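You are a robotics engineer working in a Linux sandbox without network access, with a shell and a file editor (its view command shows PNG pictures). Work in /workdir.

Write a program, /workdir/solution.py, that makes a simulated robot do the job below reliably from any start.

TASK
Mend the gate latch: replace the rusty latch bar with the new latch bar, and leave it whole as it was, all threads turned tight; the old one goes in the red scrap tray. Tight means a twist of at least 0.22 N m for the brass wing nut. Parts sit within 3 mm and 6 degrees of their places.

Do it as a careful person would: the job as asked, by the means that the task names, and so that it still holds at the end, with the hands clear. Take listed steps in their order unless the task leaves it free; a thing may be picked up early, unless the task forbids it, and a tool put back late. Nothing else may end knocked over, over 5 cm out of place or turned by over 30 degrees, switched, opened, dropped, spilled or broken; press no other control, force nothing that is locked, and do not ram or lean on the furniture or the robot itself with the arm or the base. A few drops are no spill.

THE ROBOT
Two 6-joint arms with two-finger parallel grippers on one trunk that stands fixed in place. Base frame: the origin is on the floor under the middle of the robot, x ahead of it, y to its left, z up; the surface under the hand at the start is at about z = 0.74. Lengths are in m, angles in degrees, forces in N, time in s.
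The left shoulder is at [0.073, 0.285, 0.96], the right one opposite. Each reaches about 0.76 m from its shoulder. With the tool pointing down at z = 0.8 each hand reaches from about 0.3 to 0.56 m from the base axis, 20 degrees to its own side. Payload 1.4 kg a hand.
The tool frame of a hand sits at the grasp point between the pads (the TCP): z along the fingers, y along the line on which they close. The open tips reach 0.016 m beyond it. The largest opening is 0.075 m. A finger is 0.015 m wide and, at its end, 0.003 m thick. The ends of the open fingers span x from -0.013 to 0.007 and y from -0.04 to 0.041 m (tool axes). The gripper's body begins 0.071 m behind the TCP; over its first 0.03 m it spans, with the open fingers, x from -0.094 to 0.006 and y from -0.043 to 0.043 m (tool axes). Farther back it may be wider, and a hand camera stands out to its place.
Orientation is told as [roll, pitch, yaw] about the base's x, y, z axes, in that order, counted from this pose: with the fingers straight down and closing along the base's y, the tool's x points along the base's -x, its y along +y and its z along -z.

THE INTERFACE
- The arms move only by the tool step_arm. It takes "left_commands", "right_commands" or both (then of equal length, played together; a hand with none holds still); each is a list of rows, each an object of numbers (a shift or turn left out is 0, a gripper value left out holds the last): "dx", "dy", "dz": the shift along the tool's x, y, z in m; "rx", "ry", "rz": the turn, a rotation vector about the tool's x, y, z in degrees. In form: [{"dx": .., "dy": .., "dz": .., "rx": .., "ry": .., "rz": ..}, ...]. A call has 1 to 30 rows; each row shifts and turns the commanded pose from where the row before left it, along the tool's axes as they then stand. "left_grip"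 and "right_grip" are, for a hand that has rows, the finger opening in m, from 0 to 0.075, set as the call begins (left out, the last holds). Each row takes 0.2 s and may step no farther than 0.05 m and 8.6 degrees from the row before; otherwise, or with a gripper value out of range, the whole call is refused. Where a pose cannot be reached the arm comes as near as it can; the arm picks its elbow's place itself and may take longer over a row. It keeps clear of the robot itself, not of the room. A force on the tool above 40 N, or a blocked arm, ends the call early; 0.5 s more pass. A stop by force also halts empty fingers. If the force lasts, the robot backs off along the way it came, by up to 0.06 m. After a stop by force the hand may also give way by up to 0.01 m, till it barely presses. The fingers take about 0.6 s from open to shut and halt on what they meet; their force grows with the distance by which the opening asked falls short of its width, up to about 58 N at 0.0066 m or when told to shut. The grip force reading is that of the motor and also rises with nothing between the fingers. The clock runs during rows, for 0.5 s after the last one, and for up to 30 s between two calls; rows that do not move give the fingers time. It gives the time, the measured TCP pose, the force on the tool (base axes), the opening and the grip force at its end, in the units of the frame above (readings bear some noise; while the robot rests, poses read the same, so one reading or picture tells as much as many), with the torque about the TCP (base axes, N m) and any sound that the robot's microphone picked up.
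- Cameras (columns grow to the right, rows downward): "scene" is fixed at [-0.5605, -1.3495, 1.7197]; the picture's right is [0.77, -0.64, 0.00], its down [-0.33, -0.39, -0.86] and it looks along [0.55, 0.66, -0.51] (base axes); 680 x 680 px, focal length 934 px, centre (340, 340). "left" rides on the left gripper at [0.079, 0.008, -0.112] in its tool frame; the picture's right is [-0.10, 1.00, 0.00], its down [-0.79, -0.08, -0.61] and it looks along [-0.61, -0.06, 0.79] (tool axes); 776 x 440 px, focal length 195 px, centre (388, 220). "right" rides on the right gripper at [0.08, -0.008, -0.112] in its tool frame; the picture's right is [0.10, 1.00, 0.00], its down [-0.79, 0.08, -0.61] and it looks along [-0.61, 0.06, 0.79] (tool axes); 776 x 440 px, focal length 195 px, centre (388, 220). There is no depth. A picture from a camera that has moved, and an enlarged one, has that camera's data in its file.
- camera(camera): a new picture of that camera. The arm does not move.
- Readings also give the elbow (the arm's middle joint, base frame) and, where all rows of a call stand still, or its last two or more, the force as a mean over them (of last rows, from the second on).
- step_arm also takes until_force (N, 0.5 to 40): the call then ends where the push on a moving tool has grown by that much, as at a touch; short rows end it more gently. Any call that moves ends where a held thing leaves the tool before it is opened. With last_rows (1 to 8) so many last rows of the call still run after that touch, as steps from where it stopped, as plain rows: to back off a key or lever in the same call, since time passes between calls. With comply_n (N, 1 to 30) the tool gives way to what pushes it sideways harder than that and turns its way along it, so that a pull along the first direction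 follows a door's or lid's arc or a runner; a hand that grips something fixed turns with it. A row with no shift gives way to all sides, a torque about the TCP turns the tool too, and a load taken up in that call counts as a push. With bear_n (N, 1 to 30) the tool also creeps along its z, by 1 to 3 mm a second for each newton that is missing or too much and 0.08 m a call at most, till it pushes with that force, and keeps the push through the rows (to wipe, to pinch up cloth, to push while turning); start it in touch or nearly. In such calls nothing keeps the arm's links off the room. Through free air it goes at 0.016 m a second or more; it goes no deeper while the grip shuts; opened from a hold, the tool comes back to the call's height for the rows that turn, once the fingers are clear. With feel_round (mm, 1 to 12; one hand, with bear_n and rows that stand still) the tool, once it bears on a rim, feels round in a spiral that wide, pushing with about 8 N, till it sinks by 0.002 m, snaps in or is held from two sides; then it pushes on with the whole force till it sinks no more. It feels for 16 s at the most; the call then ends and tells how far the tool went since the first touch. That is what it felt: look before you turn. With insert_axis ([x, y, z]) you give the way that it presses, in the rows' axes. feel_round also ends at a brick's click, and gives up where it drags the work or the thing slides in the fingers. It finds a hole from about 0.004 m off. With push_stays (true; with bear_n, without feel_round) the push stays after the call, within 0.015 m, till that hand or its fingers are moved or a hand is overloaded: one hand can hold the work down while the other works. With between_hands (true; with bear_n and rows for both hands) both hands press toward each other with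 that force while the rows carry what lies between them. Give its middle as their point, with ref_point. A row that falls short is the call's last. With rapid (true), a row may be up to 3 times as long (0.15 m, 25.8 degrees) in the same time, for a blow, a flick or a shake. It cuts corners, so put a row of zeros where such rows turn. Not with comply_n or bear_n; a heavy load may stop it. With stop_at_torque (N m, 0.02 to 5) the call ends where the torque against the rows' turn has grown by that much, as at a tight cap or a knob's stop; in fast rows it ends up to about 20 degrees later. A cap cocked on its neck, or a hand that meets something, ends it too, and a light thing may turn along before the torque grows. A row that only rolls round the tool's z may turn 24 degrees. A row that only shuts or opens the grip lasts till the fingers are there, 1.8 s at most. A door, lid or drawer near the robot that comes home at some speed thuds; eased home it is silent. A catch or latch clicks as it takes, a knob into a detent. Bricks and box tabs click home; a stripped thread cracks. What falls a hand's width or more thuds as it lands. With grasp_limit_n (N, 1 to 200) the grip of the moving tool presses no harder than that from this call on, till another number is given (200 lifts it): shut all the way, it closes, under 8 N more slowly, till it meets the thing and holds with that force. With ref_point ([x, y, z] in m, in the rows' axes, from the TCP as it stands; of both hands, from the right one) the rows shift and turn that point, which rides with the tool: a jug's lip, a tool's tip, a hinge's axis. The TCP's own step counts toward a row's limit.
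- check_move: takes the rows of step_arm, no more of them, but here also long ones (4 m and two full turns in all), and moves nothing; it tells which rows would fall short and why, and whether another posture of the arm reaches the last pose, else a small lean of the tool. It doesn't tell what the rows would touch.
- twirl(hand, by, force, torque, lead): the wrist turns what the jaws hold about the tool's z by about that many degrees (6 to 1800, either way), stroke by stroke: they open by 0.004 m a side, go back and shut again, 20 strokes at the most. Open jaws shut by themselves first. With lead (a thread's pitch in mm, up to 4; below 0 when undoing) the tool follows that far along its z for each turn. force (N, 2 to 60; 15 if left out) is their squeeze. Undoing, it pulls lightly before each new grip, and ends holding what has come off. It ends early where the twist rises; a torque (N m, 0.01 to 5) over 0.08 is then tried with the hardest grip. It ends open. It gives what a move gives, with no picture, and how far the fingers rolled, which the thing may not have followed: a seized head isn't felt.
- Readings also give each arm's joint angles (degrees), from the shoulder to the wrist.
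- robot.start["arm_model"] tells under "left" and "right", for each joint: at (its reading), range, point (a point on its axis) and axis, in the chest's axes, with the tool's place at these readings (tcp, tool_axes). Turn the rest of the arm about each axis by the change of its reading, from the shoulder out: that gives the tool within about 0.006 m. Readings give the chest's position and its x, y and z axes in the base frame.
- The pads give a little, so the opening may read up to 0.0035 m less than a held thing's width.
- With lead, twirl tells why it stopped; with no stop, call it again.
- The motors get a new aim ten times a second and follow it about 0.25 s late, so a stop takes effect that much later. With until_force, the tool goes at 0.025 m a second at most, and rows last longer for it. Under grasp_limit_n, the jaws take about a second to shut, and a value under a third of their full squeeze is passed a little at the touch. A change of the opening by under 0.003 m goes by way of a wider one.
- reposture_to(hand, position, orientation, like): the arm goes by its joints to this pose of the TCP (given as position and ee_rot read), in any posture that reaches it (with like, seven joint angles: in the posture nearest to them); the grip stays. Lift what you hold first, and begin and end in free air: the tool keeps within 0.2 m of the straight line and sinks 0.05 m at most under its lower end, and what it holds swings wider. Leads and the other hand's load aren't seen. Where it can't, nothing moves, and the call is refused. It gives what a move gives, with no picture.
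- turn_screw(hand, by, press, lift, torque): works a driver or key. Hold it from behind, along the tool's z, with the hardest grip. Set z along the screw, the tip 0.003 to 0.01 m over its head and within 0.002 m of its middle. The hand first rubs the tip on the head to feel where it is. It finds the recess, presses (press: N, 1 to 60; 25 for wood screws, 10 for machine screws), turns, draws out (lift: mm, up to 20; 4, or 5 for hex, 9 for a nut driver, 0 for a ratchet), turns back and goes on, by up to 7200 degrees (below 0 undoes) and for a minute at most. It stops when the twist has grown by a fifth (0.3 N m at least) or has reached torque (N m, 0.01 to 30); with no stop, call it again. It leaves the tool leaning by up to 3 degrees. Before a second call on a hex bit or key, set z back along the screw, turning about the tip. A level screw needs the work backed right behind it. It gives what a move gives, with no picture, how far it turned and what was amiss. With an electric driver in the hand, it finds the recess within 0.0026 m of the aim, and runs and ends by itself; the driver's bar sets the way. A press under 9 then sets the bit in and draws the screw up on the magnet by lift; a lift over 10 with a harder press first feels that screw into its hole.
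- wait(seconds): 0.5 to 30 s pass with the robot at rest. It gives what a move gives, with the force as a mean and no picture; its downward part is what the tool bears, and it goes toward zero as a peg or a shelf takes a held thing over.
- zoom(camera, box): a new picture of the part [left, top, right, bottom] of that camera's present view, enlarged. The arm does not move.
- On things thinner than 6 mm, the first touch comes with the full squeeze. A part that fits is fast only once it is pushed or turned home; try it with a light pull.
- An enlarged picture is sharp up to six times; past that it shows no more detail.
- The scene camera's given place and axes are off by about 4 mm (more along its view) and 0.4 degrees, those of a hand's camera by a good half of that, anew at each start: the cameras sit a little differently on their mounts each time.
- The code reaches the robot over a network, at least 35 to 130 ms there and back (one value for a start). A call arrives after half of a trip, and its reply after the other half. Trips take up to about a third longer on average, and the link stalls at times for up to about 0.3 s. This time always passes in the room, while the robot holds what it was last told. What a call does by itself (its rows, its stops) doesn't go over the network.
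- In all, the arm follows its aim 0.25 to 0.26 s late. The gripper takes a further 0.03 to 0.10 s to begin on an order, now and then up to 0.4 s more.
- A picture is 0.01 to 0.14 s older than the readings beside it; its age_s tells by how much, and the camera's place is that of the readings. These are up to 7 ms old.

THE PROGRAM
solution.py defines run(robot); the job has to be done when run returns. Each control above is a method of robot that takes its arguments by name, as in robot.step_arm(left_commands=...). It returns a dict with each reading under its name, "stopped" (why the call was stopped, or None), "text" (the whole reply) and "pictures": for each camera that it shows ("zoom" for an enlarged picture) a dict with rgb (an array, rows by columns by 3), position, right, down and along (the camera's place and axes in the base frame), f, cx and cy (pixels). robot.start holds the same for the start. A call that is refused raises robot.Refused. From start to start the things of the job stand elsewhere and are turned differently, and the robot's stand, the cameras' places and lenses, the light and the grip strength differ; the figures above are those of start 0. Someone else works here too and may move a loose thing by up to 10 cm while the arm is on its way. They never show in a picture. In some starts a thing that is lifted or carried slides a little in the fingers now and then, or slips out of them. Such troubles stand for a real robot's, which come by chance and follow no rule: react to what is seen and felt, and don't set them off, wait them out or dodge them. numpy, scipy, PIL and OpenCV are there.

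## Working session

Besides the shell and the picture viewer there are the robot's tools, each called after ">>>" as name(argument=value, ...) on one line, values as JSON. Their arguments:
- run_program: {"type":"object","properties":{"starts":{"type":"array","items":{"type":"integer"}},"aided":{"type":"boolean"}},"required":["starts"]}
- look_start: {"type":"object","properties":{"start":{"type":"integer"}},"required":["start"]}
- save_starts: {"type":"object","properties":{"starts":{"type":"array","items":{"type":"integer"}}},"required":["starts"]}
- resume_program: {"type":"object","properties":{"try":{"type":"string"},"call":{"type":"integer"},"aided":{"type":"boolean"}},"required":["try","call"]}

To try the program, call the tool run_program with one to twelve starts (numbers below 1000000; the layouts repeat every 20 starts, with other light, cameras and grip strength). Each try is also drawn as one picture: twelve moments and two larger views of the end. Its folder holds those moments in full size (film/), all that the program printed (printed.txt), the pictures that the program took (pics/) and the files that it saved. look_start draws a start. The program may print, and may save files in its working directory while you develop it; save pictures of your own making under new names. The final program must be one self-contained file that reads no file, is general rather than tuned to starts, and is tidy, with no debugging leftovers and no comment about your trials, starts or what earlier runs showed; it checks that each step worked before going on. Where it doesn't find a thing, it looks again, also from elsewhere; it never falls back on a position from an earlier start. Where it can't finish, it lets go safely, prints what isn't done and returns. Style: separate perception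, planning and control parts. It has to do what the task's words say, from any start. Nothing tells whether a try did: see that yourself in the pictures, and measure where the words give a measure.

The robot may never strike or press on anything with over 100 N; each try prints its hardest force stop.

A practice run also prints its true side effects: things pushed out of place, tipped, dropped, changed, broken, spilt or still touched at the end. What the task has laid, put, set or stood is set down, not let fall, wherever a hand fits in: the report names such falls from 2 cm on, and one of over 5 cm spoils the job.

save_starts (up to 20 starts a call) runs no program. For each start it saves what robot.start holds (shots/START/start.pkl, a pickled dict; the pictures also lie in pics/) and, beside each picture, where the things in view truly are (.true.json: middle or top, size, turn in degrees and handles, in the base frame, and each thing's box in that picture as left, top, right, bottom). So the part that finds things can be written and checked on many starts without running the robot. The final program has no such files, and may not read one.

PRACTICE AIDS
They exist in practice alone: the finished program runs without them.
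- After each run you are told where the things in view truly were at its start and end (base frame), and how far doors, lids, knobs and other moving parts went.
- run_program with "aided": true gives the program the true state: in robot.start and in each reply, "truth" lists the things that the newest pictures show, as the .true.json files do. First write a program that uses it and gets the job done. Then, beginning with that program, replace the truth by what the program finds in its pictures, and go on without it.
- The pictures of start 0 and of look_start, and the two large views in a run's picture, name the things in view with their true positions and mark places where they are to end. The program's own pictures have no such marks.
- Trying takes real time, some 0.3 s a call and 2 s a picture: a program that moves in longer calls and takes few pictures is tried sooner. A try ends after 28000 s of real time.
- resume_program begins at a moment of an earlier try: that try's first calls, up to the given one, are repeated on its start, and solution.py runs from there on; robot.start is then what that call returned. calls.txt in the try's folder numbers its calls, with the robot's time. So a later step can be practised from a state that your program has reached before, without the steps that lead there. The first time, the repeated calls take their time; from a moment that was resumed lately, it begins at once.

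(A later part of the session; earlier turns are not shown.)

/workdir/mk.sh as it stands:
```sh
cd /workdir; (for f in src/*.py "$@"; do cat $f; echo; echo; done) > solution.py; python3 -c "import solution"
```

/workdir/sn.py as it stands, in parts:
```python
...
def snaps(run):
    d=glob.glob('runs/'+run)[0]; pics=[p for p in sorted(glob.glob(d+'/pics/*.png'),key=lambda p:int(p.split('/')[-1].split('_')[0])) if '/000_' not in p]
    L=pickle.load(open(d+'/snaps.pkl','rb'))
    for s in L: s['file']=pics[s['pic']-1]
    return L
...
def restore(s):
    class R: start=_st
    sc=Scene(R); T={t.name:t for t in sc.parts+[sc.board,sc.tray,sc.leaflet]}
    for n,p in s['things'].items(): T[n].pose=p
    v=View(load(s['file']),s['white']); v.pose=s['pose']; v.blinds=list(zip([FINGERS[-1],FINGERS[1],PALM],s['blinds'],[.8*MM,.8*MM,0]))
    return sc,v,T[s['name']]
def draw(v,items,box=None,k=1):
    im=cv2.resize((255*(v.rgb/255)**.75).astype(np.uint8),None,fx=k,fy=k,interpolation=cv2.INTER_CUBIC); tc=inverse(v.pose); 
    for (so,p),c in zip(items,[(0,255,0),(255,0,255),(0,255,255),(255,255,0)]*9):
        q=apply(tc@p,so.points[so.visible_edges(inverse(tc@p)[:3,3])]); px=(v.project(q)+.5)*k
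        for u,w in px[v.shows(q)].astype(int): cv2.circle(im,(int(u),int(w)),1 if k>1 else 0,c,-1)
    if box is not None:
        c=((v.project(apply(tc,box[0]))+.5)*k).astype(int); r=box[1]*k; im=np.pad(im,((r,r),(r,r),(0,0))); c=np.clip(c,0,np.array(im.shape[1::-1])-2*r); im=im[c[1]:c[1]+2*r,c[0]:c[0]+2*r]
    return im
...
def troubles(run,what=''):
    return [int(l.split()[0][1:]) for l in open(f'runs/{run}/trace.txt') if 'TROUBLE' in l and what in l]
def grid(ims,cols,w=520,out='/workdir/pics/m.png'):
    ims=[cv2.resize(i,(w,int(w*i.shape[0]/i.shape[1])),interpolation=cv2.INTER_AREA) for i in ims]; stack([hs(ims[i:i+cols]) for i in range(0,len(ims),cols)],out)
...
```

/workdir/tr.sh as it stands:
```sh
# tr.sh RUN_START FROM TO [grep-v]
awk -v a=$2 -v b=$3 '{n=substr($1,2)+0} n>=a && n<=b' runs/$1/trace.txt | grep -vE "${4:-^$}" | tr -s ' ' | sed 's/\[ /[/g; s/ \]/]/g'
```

```bash
cd /workdir; for r in $(ls runs | grep ^010); do echo "== $r"; grep TROUBLE runs/$r/trace.txt | head -8; done; cat mock.py
```

```text
== 010_start22
== 010_start23
[455 642s] TROUBLE the new bar has shifted in the fingers
[490 690s] TROUBLE the rosette has shifted in the fingers
[492 692s] TROUBLE the rosette has shifted in the fingers
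[827 1112s] TROUBLE the near wing nut is not as it was left
[956 1285s] TROUBLE the rosette is not as it was left
[971 1307s] TROUBLE the strap is not as it was left
== 010_start25
[430 592s] TROUBLE the rosette is not between the fingers
== 010_start27
[124 200s] TROUBLE the pivot wing nut is not as it was left
== 010_start28
== 010_start29
[42 93s] TROUBLE the latch board is not where it was
[51 110s] TROUBLE the latch board is not where it was
[66 139s] TROUBLE the latch board is not where it was
[79 164s] TROUBLE the latch board is not where it was
[90 182s] TROUBLE the pivot wing nut is not between the fingers
[97 192s] TROUBLE the latch board is not where it was
[106 208s] TROUBLE the latch board is not where it was
== 010_start30
[116 198s] TROUBLE the latch board is not where it was
[123 209s] TROUBLE the latch board is not where it was
[130 220s] TROUBLE the latch board is not where it was
[137 231s] TROUBLE the latch board is not where it was
== 010_start32
[6 9s] TROUBLE the latch board is not where it was
[15 30s] TROUBLE the latch board is not where it was
[24 51s] TROUBLE the latch board is not where it was
[33 72s] TROUBLE the latch board is not where it was
[42 93s] TROUBLE the latch board is not where it was
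[51 114s] TROUBLE the latch board is not where it was
[60 135s] TROUBLE the latch board is not where it was
== 010_start34
== 010_start35
[334 528s] TROUBLE there is no room to put the rusty bar down
[334 528s] TROUBLE there is no room to put the rusty bar down
[737 1080s] TROUBLE the strap is not as it was left
== 010_start36
[30 56s] TROUBLE the latch board is not where it was
[45 86s] TROUBLE the latch board is not where it was
[60 113s] TROUBLE the latch board is not where it was
[73 137s] TROUBLE the latch board is not where it was
[86 161s] TROUBLE the latch board is not where it was
[101 189s] TROUBLE the latch board is not where it was
[116 217s] TROUBLE the latch board is not where it was
== 010_start39
[439 602s] TROUBLE the new bar does not go onto its stud
# kinematic mock of robot and perception: tests the job logic only. usage: mock.py SEED... (env SLIP=prob per row, MOVE=1)
import os,sys,pickle,time,io
from solution import *
import solution as S
from util import truth
SLIP=float(os.environ.get('SLIP',0)); MOVE=int(os.environ.get('MOVE',0)); NSLIP=int(os.environ.get('NSLIP',1))
class W:
    class Refused(Exception): pass
    def __init__(w,seed):
        w.rng=np.random.default_rng(seed); s=seed%20; w.start=pickle.load(open(f'shots/{s}/start.pkl','rb')); T=truth(s)
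        w.m=Mender(w); w.sc=sc=w.m.scene; w.T={t.name:t for t in sc.parts+[sc.board,sc.tray,sc.leaflet]}
        P=lambda n,dx=0,dy=0:planar(*T[n]['centre'][:2],TABLE,T[n]['yaw']+dy)@shift(dx)
        sc.board.pose=P('latch board'); sc.leaflet.pose=P('gate latch leaflet'); sc.tray.pose=P('red scrap tray',0,90)
        for p in sc.parts: p.pose=sc.seat(p)
        sc.new_bar.pose=P('new latch bar',-.115)
        w.h={n:0.0 for n in sc.nuts}; w.clock=0; w.ev=[]; w.slips=0; w.moved=False; w.worst=(1,)
        w.A={k:dict(cmd=a.read_pose,q=a.joints,pose=a.read_pose,o=.075,held=None,ih=None,T=0,k=a.kinematics) for k,a in w.m.arms.items()}
    def floor(w,p,pose):
        """how far the part has to be raised"""
        sc=w.sc; pts=apply(pose,p.kind.solid.points); need=(sc.ground(pts)-pts[:,2]).max()
        loc=inverse(sc.seat(p))@pose; H=np.array(p.kind.holes)*MM; holes=apply(loc,H); gap=np.linalg.norm((holes[:,None]-H)[...,:2],axis=2).min(1).max()
        top=STUD_TOP-p.seat[2,3]; was=apply(sc.from_seat(p),H)[:,2].max()<top-.5*MM and gap<6*MM
        if gap<10*MM and tilt_of(pose)<30:
            fits=was or gap<(2*MM if p.kind is NUT else 1*MM)
            need=max(need,((8*MM if p.kind is NUT else 0) if fits else top)-holes[:,2].min())
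        return need
    def land(w,p):
        pose=p.pose; fall=-w.floor(p,pose)
        if fall>.02: w.ev.append(f'fall {p.name} {fall*1e3:.0f}')
        roll=0
        if tilt_of(pose)>45 or fall>.02: roll=p.kind.rests[w.rng.integers(len(p.kind.rests)) if fall>.02 else 1][0]
        if tilt_of(pose)>45 and fall<=.02: new=pose
        else:
          for i in range(200):
            yaw=np.arctan2(pose[1,0],pose[0,0])/DEG; j=(fall>.02)*(1+i/5)
            new=planar(*(pose[:2,3]+j*w.rng.normal(size=2)*.012),pose[2,3],yaw+j*w.rng.normal()*(60 if p.kind is NUT else 8))@turn(x=roll)
            if not j or w.sc.clearance(p,raised(new,w.floor(p,new)+MM))>0: break
        p.pose=raised(new,w.floor(p,new))
        if w.sc.on_stud(p): p.pose[:2,3]=w.sc.seat(p)[:2,3]
    def step_arm(w,rapid=False,**kw):
        side=[k for k in kw if k.endswith('commands')][0].split('_')[0]; A=w.A[side]; sc=w.sc; text=''; stopped=None; rows=kw[side+'_commands']; g=kw.get(side+'_grip')
        assert 1<=len(rows)<=30
        if g is not None:
            assert 0<=g<=.075
            if A['held'] and g>A['o']+MM:
                p=A['held']; A['held']=None
                if w.h.get(p) is None: w.land(p)
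            if not A['held']:
                old,A['o']=A['o'],g
                for p in sc.parts:
                    q=apply(inverse(A['pose'])@p.pose,p.kind.solid.points); q=q[(q[:,0]>-8*MM)&(q[:,0]<6*MM)&(q[:,2]<16*MM)&(q[:,2]>-.03)&(abs(q[:,1])<old/2+MM)]
                    if len(q) and np.ptp(q[:,1])>g:
                        A['held']=p; A['o']=np.ptp(q[:,1])-1.5*MM; A['ih']=shift(y=-(q[:,1].max()+q[:,1].min())/2*(not sc.on_stud(p)))@inverse(A['pose'])@p.pose
        for r in rows:
            v=np.array([r.get(k,0) for k in Arm.ROW]); lim=3 if rapid else 1
            if np.linalg.norm(v[:3])>.05*lim or np.linalg.norm(v[3:])>8.6*lim: raise w.Refused('row too long')
            A['cmd']=A['cmd']@from_vector(v*[1,1,1,DEG,DEG,DEG]); k=A['k']; qc,ok=k.solve(A['cmd'],A['q']); p=A['held']; w.clock+=.2
            lo,hi=k.limits.copy(); lo[2]=0
            if not ok or (qc<lo).any() or (qc>hi).any(): text='out of reach'; A['cmd']=A['pose']; break
            if p:
                dq=p.kind.weight*k.forward(qc)[1][:,2]/Arm.STIFFNESS
                for share in (1,.75,.5,.25,0):
                    if w.floor(p,k.chain(np.clip(A['q'],qc-share*dq-Arm.FRICTION,qc-share*dq+Arm.FRICTION))[0]@A['ih'])<=0: break
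                qc=qc-share*dq
            q=np.clip(A['q'],qc-Arm.FRICTION,qc+Arm.FRICTION); pose=k.chain(q)[0]; A['T']=0
            if p:
                d=wrap(yaw_of(pose@A['ih'])-yaw_of(p.pose))
                if w.h.get(p) is None:
                    need=w.floor(p,pose@A['ih']); pose=raised(pose,max(0,need))
                    if (need>0 or share<1) and np.linalg.norm((pose-A['pose'])[:2,3])<.006: pose[:2,3]=A['pose'][:2,3]
                    p.pose=pose@A['ih']
                    if need>.015: w.ev.append(f'press {p.name} {need*1e3:.0f}')
                    if p.kind is NUT and need>0 and d<-3 and sc.on_stud(p): w.h[p]=8*MM
                    if need<-.004 and w.rng.random()<SLIP*3: A['ih']=turn(y=w.rng.normal()*3)@shift(z=abs(w.rng.normal())*MM)@A['ih']
                    if need<-.004 and w.slips<NSLIP and w.rng.random()<SLIP:
                        w.slips+=1; A['held']=None; A['o']=0; w.land(p); w.ev.append(f'slip {p.name} tilt{tilt_of(p.pose):.0f}'); text='the held thing left the tool'
                else:
                    w.h[p]=max(w.h[p]+PITCH*d/360,-PITCH*40/360); A['T']=.06*(d<0)+max(0,-w.h[p])/PITCH*360*.021
                    p.pose=sc.seat(p)@planar(0,0,w.h[p],yaw_of(sc.from_seat(p))+d); pose=shift(*(p.pose-pose@A['ih'])[:3,3])@pose
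                    if w.h[p]>8.3*MM: w.h[p]=None
                q,_=k.solve(pose,q)
            A['q'],A['pose']=q,pose
            if text: stopped=text; A['cmd']=pose; break
            w.trail.append((pose,A['o']))
        if w.trail:
            near=min(sc.parts,key=lambda t:np.linalg.norm(t.middle-A['pose'][:3,3]))
            rm=S.Planner.room(w.m.planner,w.m.arms[side],[t[0] for t in w.trail],A['o'],A['held'] or near,None).min(); w.trail.clear()
            w.worst=min(w.worst,(round(float(rm),2),round(w.clock)))
        w.clock+=.6; o=dict(text=text,stopped=stopped,clock=w.clock)
        for s,B in w.A.items():
            o.update({s+'_position':B['pose'][:3,3],s+'_ee_rot':hand_angles(B['pose']),s+'_joint angles':np.insert(B['q'],2,0)/DEG,s+'_opening':B['o'],s+'_wrist_force':np.zeros(3),s+'_ft_torque':[0,0,B['T']]})
        for t in [sc.new_bar]:
            if MOVE and not w.moved and not A['held'] and np.linalg.norm(A['pose'][:3,3]-t.middle)<.13:
                w.moved=True
                for i in range(99):
                    a=w.rng.random()*6.3; new=shift(*(w.rng.uniform(.04,.1)*np.array([np.cos(a),np.sin(a),0])))@t.pose; pts=apply(new,t.kind.solid.extremes)
                    if sc.clearance(t,new)>.02 and pts[:,0].min()>sc.tray.pose[0,3]-.16 and LEAFLET.solid.distance(apply(inverse(sc.leaflet.pose),pts)).min()>.02 and pts[:,0].max()<sc.leaflet.pose[0,3]+.05: t.pose=new; w.ev.append('moved'); break
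        return o
    trail=[]
class V: pass
def sees(v,t):
    p=apply(inverse(v.pose),t.middle); return p[2]>0 and abs(p[0]/p[2])<(1.9 if v.wide else .9) and (-1.1 if v.wide else -.85)<p[1]/p[2]<(1.1 if v.wide else .17)
def picture(sc,arm,wide=False):
    v=V(); v.pose=sc.calibration.camera(arm); v.wide=wide; w.clock+=1; w.pics+=1; return v
def near(th,guess):
    t=w.T[th.name].pose
    return t if guess is None else min((t@turn(z=a) for a in range(0,360,th.kind.symmetry)),key=lambda p:apart(p,guess,th.kind.solid.extremes))
def measure(sc,v,th,sigma=spread(3,1.5,1.5,4),guess=None):
    guess=th.pose if guess is None else guess; t=near(th,guess); ok=sees(v,w.T[th.name]) and np.all(abs(to_vector(inverse(guess)@t))<2*sigma+spread(2,2,2,2))
    if ok: th.pose=t
    return ok
def seek(sc,v,th,nr,radius,least=.7):
    ok=(sees(v,w.T[th.name]) or th is sc.leaflet) and np.linalg.norm((w.T[th.name].middle-nr[:3,3])[:2])<radius and least<=.95
    if ok: th.pose=near(th,th.pose)
    return .95*ok
def align(sc,arm,v):
    sc.calibration.state[3:]=0; sc.calibration.reset_board(w.sc.board.pose); sc._follow_board([]); return sees(v,w.sc.board) or True
Scene.picture,Scene.measure,Scene.seek,Scene.align,Scene.calibrate_mount=picture,measure,seek,align,lambda s,a:None
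S.search=lambda *a:[w.sc.board.pose]
if hasattr(S,'hook'):
    for n in('measure','seek'): S.hook(Scene,n,S._m(n))
import signal
def _to(*a): raise TimeoutError
signal.signal(signal.SIGALRM,_to)
for seed in map(int,sys.argv[1:]):
    signal.alarm(int(os.environ.get('TO',100)))
    seed+=int(os.environ.get('ADD',0)); t0=time.time(); w=W(seed); w.pics=0; out=io.StringIO()
    try:
        with contextlib.redirect_stdout(out): Mender(S.Spy(w) if hasattr(S,'Spy') else w).mend()
    except Exception:
        import traceback; print([f.name for f in traceback.extract_tb(sys.exc_info()[2]) if f.name!='g'],repr(sys.exc_info()[1]))
    sc=w.sc; good=sc.in_tray(sc.rusty_bar) and all(sc.seated(p) for p in sc.parts[1:]) and all((h or 1)<-PITCH*11/360 for h in w.h.values())
    L=[l.replace('Setback: ','')[:60] for l in out.getvalue().split('\n') if l and 'mended' not in l]
    print(seed,'OK' if good else 'FAIL',f'{w.clock:.0f}s p{w.pics} cpu{time.time()-t0:.0f}',w.worst,w.ev[:6],dict(collections.Counter(L)),flush=True)
```

```bash
cd /workdir; cat t23.py; cat t24.py; cat util.py; cat sub.py
```

```text
from sn import *
for run in sys.argv[1:]:
  bad=0;L=snaps(run);t0=time.time();E=[]
  for s in L:
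    sc,v,th=restore(s); old=s['after']; t=time.time()
    if s['tag']=='seek':
        a=list(s['args']); r=sc.seek(v,th,*a)
        print(run,s['n'],th.name,s['ok'],round(r,2),(th.middle-apply(old,th.kind.solid.middle))*1e3 if r and old is not None else '',sc.from_seat(th)[:3,3]*1e3 if th.seat is not None and r else '',f'{time.time()-t:.1f}s')
    else:
        r=sc.measure(v,th,*s['args'])
        if r!=s['ok'] or apart(th.pose,old)>.001: print('  diff',s['n'],th.name,s['ok'],r,(th.pose-old)[:3,3]*1e3)
  print(len(L),time.time()-t0)
# re-run the calibration on the logged readings and pictures
from sn import *
import os
def recal(run,upto,verbose=True):
    d='runs/'+run; st=pickle.load(open(d+'/start.pkl','rb')); log=pickle.load(open(d+'/log.pkl','rb')); B=trueboard(int(run.split('start')[1]))
    pics=[p for p in sorted(glob.glob(d+'/pics/*.png'),key=lambda p:int(p.split('/')[-1].split('_')[0])) if '/000_' not in p]
    class R:
        start=st
        def zoom(**k): return {'pictures':{'zoom':R.p}}
        def camera(camera): return {'pictures':{camera:R.p}}
    m=Mender(R); sc=m.scene; k=0; out=[]; U=Calibration.update
    def upd(p,fit,gate):
        c=sc.calibration; H=c._slopes(p); e=to_vector(inverse(p())@fit.pose); q=np.sqrt(e@np.linalg.solve(H@c.covariance@H.T+np.linalg.inv(fit.information+np.eye(6))+np.diag(spread(.03,.05,.03,.02)**2),e))
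        r=U(c,p,fit,gate); out.append(f"{'S' if gate==5 else ''}{q:.0f}{'' if r else '!'}"); return r
    sc.calibration.update=upd
    for n,(name,kw,o) in enumerate(log[:upto]):
        if name=='step_arm':
            a=m.arms['left' if 'left_commands' in kw else 'right']; b=a.joints; a._read(o); a.play=np.clip(a.play+(a.joints-b)/a.PLAY,-1,1); continue
        a=m.arms[kw['camera']]; R.p=load(pics[k]); k+=1
        if k<=2: sc.calibrate_mount(a); out.clear(); continue
        v=sc.picture(a,name=='camera')
        if k==3: sc.glimpse_board(v)
        if k==3 and os.environ.get('PIN'): sc._relocate_board(B); sc.calibration.covariance[:3,:3]=np.diag([.0005,.0005,.004])**2
        if k>3 and not np.all(np.abs(apply(inverse(sc.board.pose),a.pose[:3,3])[:2])<(.2,.13)): continue
        if not sc.align(a,v): out.append('F')
    print(run,np.r_[(sc.board.pose-B)[:2,3]*1e3,wrap(yaw_of(sc.board.pose)-yaw_of(B))],' '.join(out),flush=True)
    if verbose: print('     ',sc.calibration.offset('left')/DEG,sc.calibration.offset('right')/DEG)
    return m
if __name__=='__main__':
    for s in sys.argv[2:]: recal(s,int(sys.argv[1]))
import json, numpy as np, cv2, pickle
from PIL import Image
def load(path):
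    p={k:(np.array(v) if isinstance(v,list) else v) for k,v in json.load(open(path[:-4]+'.json')).items()}
    p['rgb']=np.array(Image.open(path).convert('RGB')); return p
def proj(p,X):
    d=np.array(X)-p['position']; z=d@p['along']
    return np.stack([p['cx']+p['f']*(d@p['right'])/z,p['cy']+p['f']*(d@p['down'])/z],-1)
def rect(p,o,ex,ey,xr,yr,s,grid=10):
    xs=np.arange(xr[0],xr[1],1/s);ys=np.arange(yr[1],yr[0],-1/s)
    X,Y=np.meshgrid(xs,ys)
    uv=proj(p,np.array(o)+X[...,None]*ex/1000+Y[...,None]*ey/1000).astype(np.float32)-.5
    im=cv2.remap(p['rgb'],uv[...,0],uv[...,1],cv2.INTER_CUBIC); im=(255*(im/255.)**.7).astype(np.uint8); g=im.copy()
    for x in range(-300,300,grid):
        if xr[0]<=x<xr[1]:
            c=int((x-xr[0])*s);cv2.line(g,(c,0),(c,9999),(0,255,255));cv2.putText(im,str(x),(c+1,10),0,.35,(0,0,255));cv2.putText(g,str(x),(c+1,10),0,.35,(0,0,255))
        if yr[0]<x<=yr[1]:
            r=int((yr[1]-x)*s);cv2.line(g,(0,r),(9999,r),(0,255,255));cv2.putText(im,str(x),(0,r-1),0,.35,(0,0,255));cv2.putText(g,str(x),(0,r-1),0,.35,(0,0,255))
    return cv2.addWeighted(im,.7,g,.3,0)
def axes(yaw):
    a=np.radians(yaw);return np.array([np.cos(a),np.sin(a),0]),np.array([-np.sin(a),np.cos(a),0])
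def stack(ims,out='/workdir/pics/m.png'):
    w=max(i.shape[1] for i in ims)
    Image.fromarray(np.vstack([np.pad(i,((0,0),(0,w-i.shape[1]),(0,0))) for i in ims])).save(out)
def hs(ims):
    h=max(i.shape[0] for i in ims)
    return np.hstack([np.pad(i,((0,h-i.shape[0]),(0,0),(0,0))) for i in ims])
def truth(s):
    th={}
    for c in ['scene','right','left']:
        for t in json.load(open(f'/workdir/shots/{s%20}/pics/000_{c}.true.json'))['things']:
            if 'centre' in t: th[t['name']]=t
    return th
def sub(f,*pairs):
    s=open(f).read()
    for a,b in zip(pairs[::2],pairs[1::2]):
        assert s.count(a)==1,(f,s.count(a),a); s=s.replace(a,b)
    open(f,'w').write(s)
def cut(f,a,b,new):
    s=open(f).read(); i=s.index(a); j=s.index(b,i+1) if b else len(s); open(f,'w').write(s[:i]+new+s[j:])
```

```bash
cd /workdir; sh mk.sh; sh tr.sh 010_start23 440 500 "arm " | cut -c1-190; sh tr.sh 010_start23 820 832 "arm " | cut -c1-190;  sh tr.sh 010_start23 952 975 "arm " | cut -c1-190
python3 -c "
from sn import *
ims=[]
for r in ['010_start23','010_start25','010_start27','010_start35','010_start39']:
    L=snaps(r)
    for n in sorted(set(troubles(r))):
        s=[s for s in L if s['n']<=n][-1]; sc,v,th=restore(s)
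        im=draw(v,[(th.kind.solid,th.pose)]); cv2.putText(im,f'{r[-2:]} {n} {th.name}',(5,25),0,.9,(255,0,0),2); ims.append(im)
grid(ims,3,600)"
```

```text
[444 632s] align right True ['0.88/423/True'] [387.9 -1.2 740. 0. -100.5] err[2.9 6.8 0.] yaw1.5 tilt0
[444 632s] measure new bar True [(0.92, 210)] [-1.6 0.4 25. 0.5 0.1] err[2.5 7. -0.3] yaw0.7 tilt0
[446 634s] align right True ['0.90/424/True'] [387.9 -1.2 740. 0. -100.5] err[2.9 6.8 0.] yaw1.5 tilt0
[446 634s] measure new bar True [(0.92, 210)] [-0.5 -0.5 26.9 0.2 0.1] err[2.6 7.1 0.1] yaw0.6 tilt0
[453 640s] align right True ['0.90/427/True'] [387.9 -1.2 740. 0. -100.5] err[2.9 6.8 0.] yaw1.5 tilt0
[453 640s] measure new bar True [(0.9, 210)] [-0.9 0.6 24.4 0.3 -0.1] err[3.3 6.4 0.3] yaw1.5 tilt0
[455 642s] align right True ['0.87/428/True'] [387.9 -1.1 740. 0. -100.5] err[2.9 6.9 0.] yaw1.5 tilt0
[455 642s] measure new bar False [(0.36, 200)] [-0.3 -1.3 17.5 0.4 0.2] err[3.9 7.1 0.3] yaw3.7 tilt7
[455 642s] measure new bar False [(0.35, 198)] [-0.3 -1.3 17.5 0.4 0.2] err[3.9 7.1 0.3] yaw3.7 tilt7
[455 642s] measure new bar False [(0.36, 199)] [-0.3 -1.3 17.5 0.4 0.2] err[3.9 7.1 0.3] yaw3.7 tilt7
[455 642s] TROUBLE the new bar has shifted in the fingers
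[455 642s] -- recover
[455 642s] -- press_down right 
[456 644s] -- let_go right
[459 647s] == find new bar
[461 649s] align right True ['0.84/507/True'] [387.8 -1.3 740. 0. -100.5] err[2.8 6.7 0.] yaw1.5 tilt0
[461 649s] seek new bar 0.78 [(0.78, 193), (0.78, 193), (0.78, 193)] [-0.3 -0.4 0.4 0.1 -1.9] err[2.6 6.7 0.7] yaw1.6 tilt0
[462 649s] align right True ['0.86/514/True'] [387.8 -1.2 740. 0. -100.5] err[2.8 6.8 0.] yaw1.5 tilt0
[462 649s] seek new bar 0.79 [(0.79, 192), (0.79, 192), (0.53, 212)] [-0.1 -0.4 0. 0.5 -2.1] err[2.3 6.7 1.] yaw1.4 tilt0
[464 657s] align right True ['0.84/480/True'] [387.8 -1.2 740. 0. -100.5] err[2.8 6.8 0.] yaw1.5 tilt0
[464 657s] seek new bar 0.85 [(0.85, 172), (0.85, 172), (0.42, 222)] [-0.5 -0.1 0. 0.8 -1.8] err[2.9 6.8 0.] yaw1.7 tilt0
[464 657s] == fit new bar
[464 657s] -- grab new bar 
[464 657s] transfer right [0.2 -0.8 -12.3] [0. -0. -10.5] c0.0
[466 664s] align right True ['0.83/502/True'] [387.9 -1.2 740. 0. -100.5] err[2.9 6.8 0.] yaw1.5 tilt0
[466 664s] measure new bar True [(0.84, 193)] [-0.4 -0.2 0.3 0.2 -1.9] err[2.7 6.9 0.6] yaw1.5 tilt0
[468 665s] align right True ['0.85/474/True'] [387.9 -1.1 740. 0. -100.5] err[2.9 6.9 0.] yaw1.5 tilt0
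[468 665s] measure new bar True [(0.92, 185)] [-0.5 -0.2 0.1 0.2 -2.] err[2.7 7. 0.6] yaw1.5 tilt0
[474 670s] align right True ['0.84/481/True'] [387.9 -1.1 740. 0. -100.5] err[2.9 6.9 0.] yaw1.5 tilt0
[474 670s] measure new bar True [(0.95, 171)] [-0.8 -0. 2.4 0.1 0.3] err[2.4 6.4 -0.2] yaw0.8 tilt0
[474 670s] -- press_down right 
[475 671s] -- let_go right
[479 675s] align right True ['0.84/507/True'] [388. -1.1 740. 0. -100.5] err[3. 6.9 0.] yaw1.5 tilt0
[479 675s] measure new bar True [(0.84, 188)] [-0.7 0.3 0.3 0.1 0.3] err[2.7 7.2 0.6] yaw0.8 tilt0
[479 675s] == fit rosette
[479 675s] -- grab rosette 
[479 675s] transfer left [-0.1 -23.6 -33.3] [0. -24. -33.] c2.1
[482 683s] align left True ['0.84/311/True'] [388. -1.1 740. 0. -100.5] err[3. 6.9 0.] yaw1.5 tilt0
[482 683s] measure rosette True [(0.91, 116)] [115.6 50.5 -16.6 0.6 -0.5] err[2.3 7.9 0.4] yaw1.0 tilt0
[484 685s] align left True ['0.81/239/True'] [387.8 -0.9 740. 0. -100.5] err[2.8 7.1 0.] yaw1.5 tilt0
[484 685s] measure rosette True [(0.77, 59)] [113.8 50. -16.2 2.4 0.8] err[1.9 9.9 0.8] yaw2.3 tilt0
[488 689s] -- lift left
[490 690s] align left True ['0.82/247/True'] [387.7 -0.8 740. 0. -100.5] err[2.7 7.2 0.] yaw1.5 tilt0
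[490 690s] measure rosette False [(0.0, 54)] [112.4 46.6 -9.1 2.2 0.6] err[0.7 8. 1.9] yaw1.1 tilt1
[490 690s] measure rosette False [(0.0, 54)] [112.4 46.6 -9.1 2.2 0.6] err[0.7 8. 1.9] yaw1.1 tilt1
[490 690s] measure rosette False [(0.0, 54)] [112.4 46.6 -9.1 2.2 0.6] err[0.7 8. 1.9] yaw1.1 tilt1
[490 690s] TROUBLE the rosette has shifted in the fingers
[490 690s] -- recover
[490 690s] -- put left 
[490 690s] -- bring left 
[490 690s] transfer left [3.1 -24.8 -33.3] [0.6 -24.6 -32.9] c1.1
[492 692s] align left True ['0.82/250/True'] [387.7 -0.8 740. 0. -100.5] err[2.7 7.2 0.] yaw1.5 tilt0
[492 692s] measure rosette False [(0.0, 77)] [113.3 49.5 -5. 0.2 0.2] err[1.4 9.7 1.] yaw0.8 tilt2
[492 692s] measure rosette False [(0.0, 77)] [113.3 49.5 -5. 0.2 0.2] err[1.4 9.7 1.] yaw0.8 tilt2
[492 692s] measure rosette False [(0.0, 77)] [113.3 49.5 -5. 0.2 0.2] err[1.4 9.7 1.] yaw0.8 tilt2
[492 692s] TROUBLE the rosette has shifted in the fingers
[492 692s] -- press_down left 
[493 694s] -- let_go left
[497 697s] align left True ['0.84/270/True'] [387.6 -0.7 740. 0. -100.5] err[2.6 7.3 0.] yaw1.5 tilt0
[497 697s] measure rosette True [(0.9, 107)] [114. 51.9 -16.8 0.2 -0.1] err[2.6 8.7 0.2] yaw1.4 tilt0
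[497 697s] == find rosette
[499 699s] align left True ['0.84/422/True'] [387.7 -0.8 740. 0. -100.5] err[2.7 7.2 0.] yaw1.5 tilt0
[499 699s] seek rosette 0.93 [(0.93, 169), (0.93, 169), (0.93, 169)] [114.1 52.3 -17.1 0.5 0.1] err[3.1 8.4 -0.1] yaw1.7 tilt0
[499 699s] == fit rosette
[499 699s] -- grab rosette 
[499 699s] transfer left [-0.5 -16.2 57.3] [0. -16. 57.] c1.6
[823 1109s] -- let_go right 
[827 1112s] align right True ['0.97/305/True'] [386.8 -0.3 740. 0. -100.6] err[1.8 6.7 0.] yaw1.4 tilt0
[827 1112s] measure near wing nut False [(0.5, 113)] [0. 0. 0.6 0. 8.9] err[3.3 5.8 0.1] yaw12.4 tilt0
[827 1112s] TROUBLE the near wing nut is not as it was left
[827 1112s] -- recover
[827 1112s] -- let_go right
[830 1115s] == find near wing nut
[832 1116s] align right True ['0.96/353/True'] [386.8 -0.4 740. 0. -100.6] err[1.8 6.6 0.] yaw1.4 tilt0
[832 1116s] seek near wing nut 0.87 [(0.87, 123), (0.86, 123), (0.85, 123)] [-0.2 0.4 0. 1.7 88.8] err[3.4 5.8 -0.6] yaw2.2 tilt0
[832 1116s] == fasten far wing nut
[832 1116s] turning right -8 180 25 213 c0.2
[832 1116s] -- grab far wing nut 
[832 1116s] transfer right [0.5 -8. 19.2] [0. -8. 22.] c0.2
[952 1281s] align right True ['0.95/227/True'] [387. 0.3 740. 0. -100.5] err[3. 7.3 0.] yaw1.5 tilt0
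[952 1281s] measure far wing nut True [(0.96, 114)] [0.2 -0. 0.5 0.1 74.2] err[4.3 7.9 -0.1] yaw0.7 tilt0
[952 1281s] == inspect new bar
[954 1283s] align right True ['0.99/304/True'] [387. 0.2 740. 0. -100.5] err[3. 7.2 0.] yaw1.5 tilt0
[954 1283s] measure new bar True [(0.82, 148)] [-0.5 0.6 -0.3 0.1 0.2] err[2.8 7.3 0.3] yaw0.7 tilt0
[954 1283s] == inspect rosette
[956 1285s] align right True ['0.93/261/True'] [387. 0.1 740. 0. -100.5] err[3. 7.1 0.] yaw1.5 tilt0
[956 1285s] measure rosette False [(0.0, 106)] [0.1 -0.9 0.2 0.2 -0.1] err[-0. 8.2 0.2] yaw0.4 tilt0
[956 1285s] TROUBLE the rosette is not as it was left
[956 1285s] -- recover
[956 1285s] -- let_go right
[959 1288s] == find rosette
[961 1289s] align right True ['0.94/282/True'] [387. 0.1 740. 0. -100.5] err[3. 7.1 0.] yaw1.5 tilt0
[961 1289s] seek rosette 0.0 [(0.38, 109), (0.34, 118), (0.32, 133)] [0.1 -0.9 0.2 0.2 -0.1] err[-0. 8.2 0.2] yaw0.4 tilt0
[962 1289s] align right True ['0.98/355/True'] [387. 0.1 740. 0. -100.5] err[3. 7.1 0.] yaw1.5 tilt0
[962 1289s] seek rosette 0.0 [(0.48, 119), (0.42, 136), (0.0, 50)] [0.1 -0.9 0.2 0.2 -0.1] err[-0. 8.1 0.2] yaw0.4 tilt0
[964 1294s] align right True ['0.99/180/True'] [386.9 0.2 740. 0. -100.5] err[2.9 7.2 0.] yaw1.5 tilt0
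[964 1294s] seek rosette 0.0 [(0.46, 89), (0.46, 87), (0.35, 150)] [0.1 -0.9 0.2 0.2 -0.1] err[-0.1 8.2 0.2] yaw0.4 tilt0
[965 1294s] align right True ['0.98/208/True'] [386.9 0.2 740. 0. -100.5] err[2.9 7.2 0.] yaw1.5 tilt0
[965 1294s] seek rosette 0.0 [(0.48, 121), (0.44, 160), (0.43, 169)] [0.1 -0.9 0.2 0.2 -0.1] err[-0.1 8.2 0.2] yaw0.4 tilt0
[968 1303s] align left True ['0.93/268/True'] [387. 0.2 740. 0. -100.6] err[3. 7.2 0.] yaw1.4 tilt0
[968 1303s] seek rosette 0.73 [(0.73, 133), (0.38, 153), (0.0, 56)] [0.1 -0.1 0. 2. 3.5] err[0.7 7.9 -0.] yaw3.9 tilt0
[969 1303s] align left True ['0.95/284/True'] [387. 0.2 740. 0. -100.6] err[3. 7.2 0.] yaw1.4 tilt0
[969 1303s] seek rosette 0.0 [(0.48, 104), (0.0, 52), (0.0, 48)] [0.1 -0.1 0. 2. 3.5] err[0.7 7.9 -0.] yaw3.9 tilt0
[969 1303s] == inspect strap
[971 1307s] align left True ['0.97/307/True'] [386.8 0.4 740. 0. -100.5] err[2.8 7.4 0.] yaw1.5 tilt0
[971 1307s] measure strap False [(0.0, 117)] [-0.6 0.5 0.7 0.4 0.5] err[3.3 6.8 0.7] yaw0.9 tilt0
[971 1307s] TROUBLE the strap is not as it was left
[971 1307s] -- recover
[971 1307s] -- let_go left
[974 1310s] == find strap
```

View /workdir/pics/m.png

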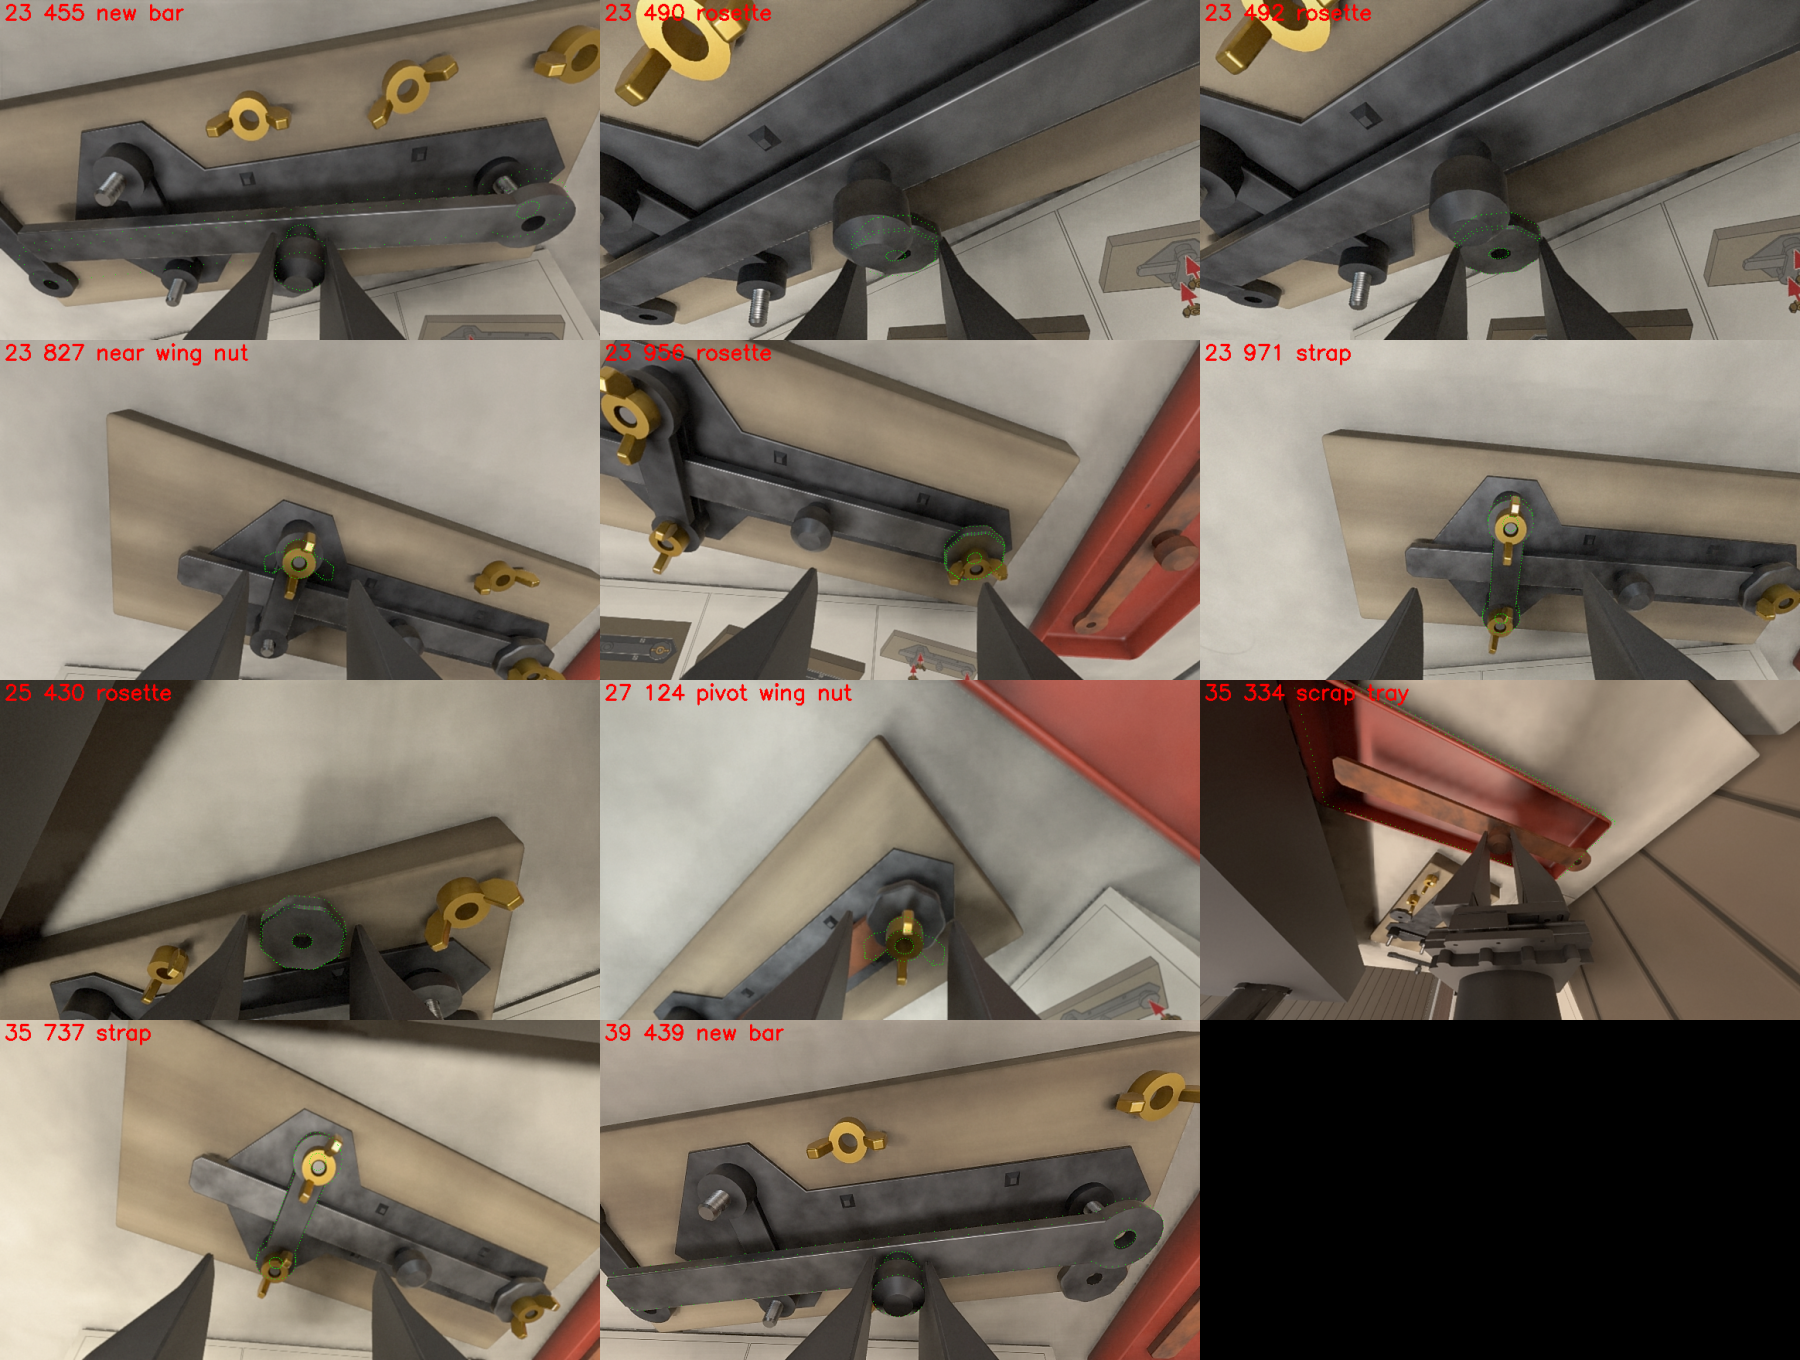

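```bash
cd /workdir; sh tr.sh 010_start23 808 827 "align" | cut -c1-170; echo; sh tr.sh 010_start27 108 128 | cut -c1-170
```

```text
[808 1084s] measure near wing nut True [(0.96, 129)] [0.1 0.1 2. 0.3 119.8] err[3.3 5.6 0.5] yaw1.2 tilt0
[809 1085s] arm r 1 at [343.7 -50.1 814.3 0.2 0.1 109.3] off [-0.1 -0.5 -0.9 -0.2 0.1 0.] o46.6 F [1.9 1.6 -0.4] T-0.02
[810 1086s] arm r 1 at [343.8 -50.1 814.4 0.2 0.1 109.4] off [0. -0.5 -0.8 -0.2 0.1 0.1] o34.6 F [1.7 2.1 1.] T-0.07
[811 1090s] arm r 13 at [341.8 -45.2 813. -0.2 0.1 -71.5] off [-1. 1.6 -0.5 -0. 0.2 0.6] o34.6 F [1.5 -0.5 -0.1] T0.06
[812 1091s] arm r 1 at [342.8 -46.1 813.5 -0.2 0.2 -72.] off [-0. 0.6 -1. 0.1 0.3 0.1] o45.6 F [2. 0.1 -1.6] T0.02
[813 1094s] arm r 12 at [344.7 -49.9 814.5 0. 0.1 108.] off [1. -0.3 -0.1 -0.1 -0. 0.1] o45.6 F [0.8 1. -1.8] T-0.05
[814 1094s] measure near wing nut True [(0.98, 129)] [0.1 0.1 1.4 0.5 -61.1] err[3.4 5.6 -0.2] yaw1.3 tilt0
[815 1096s] arm r 1 at [343.5 -49.6 814.3 0.2 0.2 108.3] off [-0.2 0. -0.2 -0.2 0.1 0.] o34.6 F [1.2 0.6 0.5] T-0.03
[816 1099s] arm r 13 at [341.4 -45. 812.7 -0.2 0.1 -70.8] off [-1.4 1.7 -0.1 0.1 0.2 1.3] o34.6 F [0.1 -0.9 0.5] T0.03
[817 1100s] arm r 1 at [341. -47.5 812.4 -0.4 0.1 -71.7] off [-1.8 -0.7 -1.4 -0.1 0.4 0.4] o45.4 F [0. 0.1 -0.7] T0.03
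[818 1103s] arm r 13 at [345. -49.7 814.1 -0. 0.1 108.] off [1.3 -0.1 0.3 -0.1 -0. 0.2] o45.4 F [3.3 2.7 -0.8] T0.00
[819 1103s] measure near wing nut True [(0.97, 114)] [0.4 0.3 1.2 0.3 120.1] err[3.5 5.4 0.7] yaw1.5 tilt0
[820 1105s] arm r 1 at [343.8 -50.6 813.7 0.2 0. 108.2] off [0.1 -1. -0.3 -0.1 0.2 -1.4] o34.7 F [1.7 0.9 -0.1] T0.01
[821 1107s] arm r 5 at [338.1 -52.3 813.9 0. 1.2 43.4] off [-4. -3.2 1.1 -0.8 0.9 1.2] o32.5 F [-5.2 -2.5 0.3] T-0.08
[822 1108s] arm r 2 at [340. -49. 813.6 0.2 0.8 17.5] off [-1.9 -0.3 0.9 -0. 0.9 -2.7] o17.4 F [-0.5 -1.3 0.8] T-0.59
[823 1109s] arm r 2 at [342.3 -47.6 813.9 0.2 -0.2 1.6] off [0.6 0.5 1.3 0.2 -0.2 3.2] o15.2 F [6.5 4.5 1.3] T0.55
[823 1109s] -- let_go right 
[824 1109s] arm r 1 at [342.1 -47.7 813.9 0.2 -0.2 1.8] off [-0.3 -0.1 -0. -0. -0. 0.2] o15.2 F [-2.2 -1.1 0.8] T-0.01
[825 1110s] arm r 1 at [342.4 -47.7 814. 0.2 -0.3 1.7] off [0.1 -0.1 0.1 -0.1 -0.1 0.1] o46.2 F [-1.3 -0.5 -0.9] T-0.01
[826 1112s] arm r 4 at [341.9 -47.5 843.9 0.1 0. 1.8] off [-0.4 0.2 -2. -0.1 0.2 0.1] o46.2 F [-1.4 -1.5 -1.3] T-0.01
[827 1112s] measure near wing nut False [(0.5, 113)] [0. 0. 0.6 0. 8.9] err[3.3 5.8 0.1] yaw12.4 tilt0
[827 1112s] TROUBLE the near wing nut is not as it was left
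[827 1112s] -- recover
[827 1112s] -- let_go right

[108 176s] arm r 1 at [423.2 -34.3 817.7 0.1 0.2 112.4] off [-1.6 1. -0.3 -0.2 0. -0.2] o46.4 F [-0.8 -0.5 -0.1] T-0.04
[109 179s] arm r 13 at [422.7 -33.2 815.4 -0.5 -0.1 -67.4] off [-1. -0.6 -2.6 -0.3 0.4 0.1] o46.4 F [4.8 3. -0.6] T0.06
[110 179s] align right True ['0.95/231/True'] [380.2 -151. 740. 0. -110.6] err[-12.8 -5. 0.] yaw-0.6 tilt0
[110 179s] measure pivot wing nut True [(0.94, 129)] [0. 0.1 6.4 0.3 -47.] err[-11.7 -6.1 -1.1] yaw-0.6 tilt0
[111 180s] arm r 1 at [422.4 -33.3 815.2 -0.6 -0.1 -67.4] off [-1.2 -0.7 -3. -0.3 0.5 0.2] o46.4 F [3.4 1.7 -0.3] T0.01
[112 181s] arm r 1 at [422.9 -33.2 816.6 -0.4 -0.1 -67.6] off [-0.7 -0.6 -1.6 -0.3 0.4 -0.1] o46.4 F [2.6 1.5 -0.7] T0.03
[113 182s] arm r 1 at [423.2 -33. 817.3 -0. -0. -68.] off [-0.5 -0.4 -0.9 -0. 0. -0.4] o34.6 F [1.2 1.4 -0.3] T0.03
[114 185s] arm r 13 at [424.7 -33.5 818.9 -0.3 -0.2 112.6] off [-0.1 1.9 -0. 0.3 -0.2 0.] o34.6 F [3.1 4.3 -0.3] T-0.07
[115 186s] arm r 1 at [423.2 -34.6 818.7 0.2 -0.1 112.8] off [-1.6 0.7 -0.2 0. 0.3 0.3] o46.4 F [0.4 0.6 0.] T0.04
[116 190s] arm r 13 at [423. -33.1 817.5 -0.3 -0. -67.4] off [-0.6 -0.5 -1.4 -0.1 0.3 0.1] o46.4 F [4.3 3.9 -0.2] T0.02
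[117 190s] align right True ['0.96/235/True'] [380.2 -151. 740. 0. -110.6] err[-12.8 -5. 0.] yaw-0.6 tilt0
[117 190s] measure pivot wing nut True [(0.89, 129)] [0.2 -0.3 7.5 0.7 134.2] err[-12. -5.2 -0.1] yaw0.6 tilt0
[118 191s] arm r 1 at [423.5 -32.7 817. -0.1 0. -67.4] off [-0.1 -0. -2.2 -0. 0.1 -1.] o34.6 F [3.9 1.9 -0.1] T0.01
[119 194s] arm r 12 at [421.3 -24.8 818.1 -0.4 -1.5 112.9] off [-3.5 10.6 -1.7 1.5 0.2 0.3] o3.2 F [-0.6 2.8 0.] T-0.08
[120 195s] arm r 2 at [420.9 -24.9 818.5 -0.2 -1.5 113.2] off [-3.9 10.5 -4.2 1.5 0.4 0.6] o3.2 F [0.9 3.4 -3.3] T-0.06
[121 196s] arm r 1 at [421.3 -24.3 817.7 -0.3 -1.6 113.2] off [-3.5 11.1 -2.1 1.6 0.3 0.6] o3.2 F [2.1 2.2 1.1] T-0.02
[121 196s] comes_off False
[122 197s] arm r 1 at [419.8 -30.7 814.8 0.3 -0.7 113.] off [-5. 4.7 -5. 0.5 0.6 0.5] o45.4 F [0.9 1.5 -0.1] T-0.02
[123 200s] arm r 13 at [422.5 -32.6 817.9 -0.4 -0.1 -67.6] off [-1.2 0. -1.9 -0.2 0.4 -0.2] o45.4 F [6. 3.9 0.8] T0.05
[124 200s] align right True ['0.96/229/False', '0.96/229/True'] [380.4 -153.6 740. 0. -111.1] err[-12.6 -5.6 0.] yaw-0.1 tilt0
[124 200s] measure pivot wing nut False [(0.53, 129)] [0. 0. 7.8 0. -46.8] err[-11.7 -6. 0.2] yaw-0.9 tilt0
[124 200s] TROUBLE the pivot wing nut is not as it was left
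[124 200s] -- recover
[124 200s] -- let_go right
[125 201s] arm r 1 at [420.6 -33.8 815.5 -0.9 -0.1 -67.7] off [-1.6 -0.8 -2.3 -0.1 0.3 -0.1] o45.4 F [-0.4 -0.9 0.5] T0.03
[126 202s] arm r 1 at [420.4 -33.9 815.5 -1. -0.1 -67.7] off [-1.8 -0.9 -2.4 -0.2 0.4 -0.1] o57.2 F [-1.4 -0.8 0.] T-0.01
[127 203s] arm r 4 at [421.8 -33.8 847.8 -1.1 -0.1 -67.9] off [-0.4 -0.8 -2.1 -0.3 0.5 -0.3] o57.2 F [0.4 0.2 -0.9] T0.02
[127 203s] == find pivot wing nut
[128 205s] arm r 8 at [424.9 -36.5 899.2 -0.1 0. -0.2] off [-0.4 0.5 -0.8 -0.1 0. -0.2] o74.9 F [-5.8 -4.3 -1.5] T0.05
```

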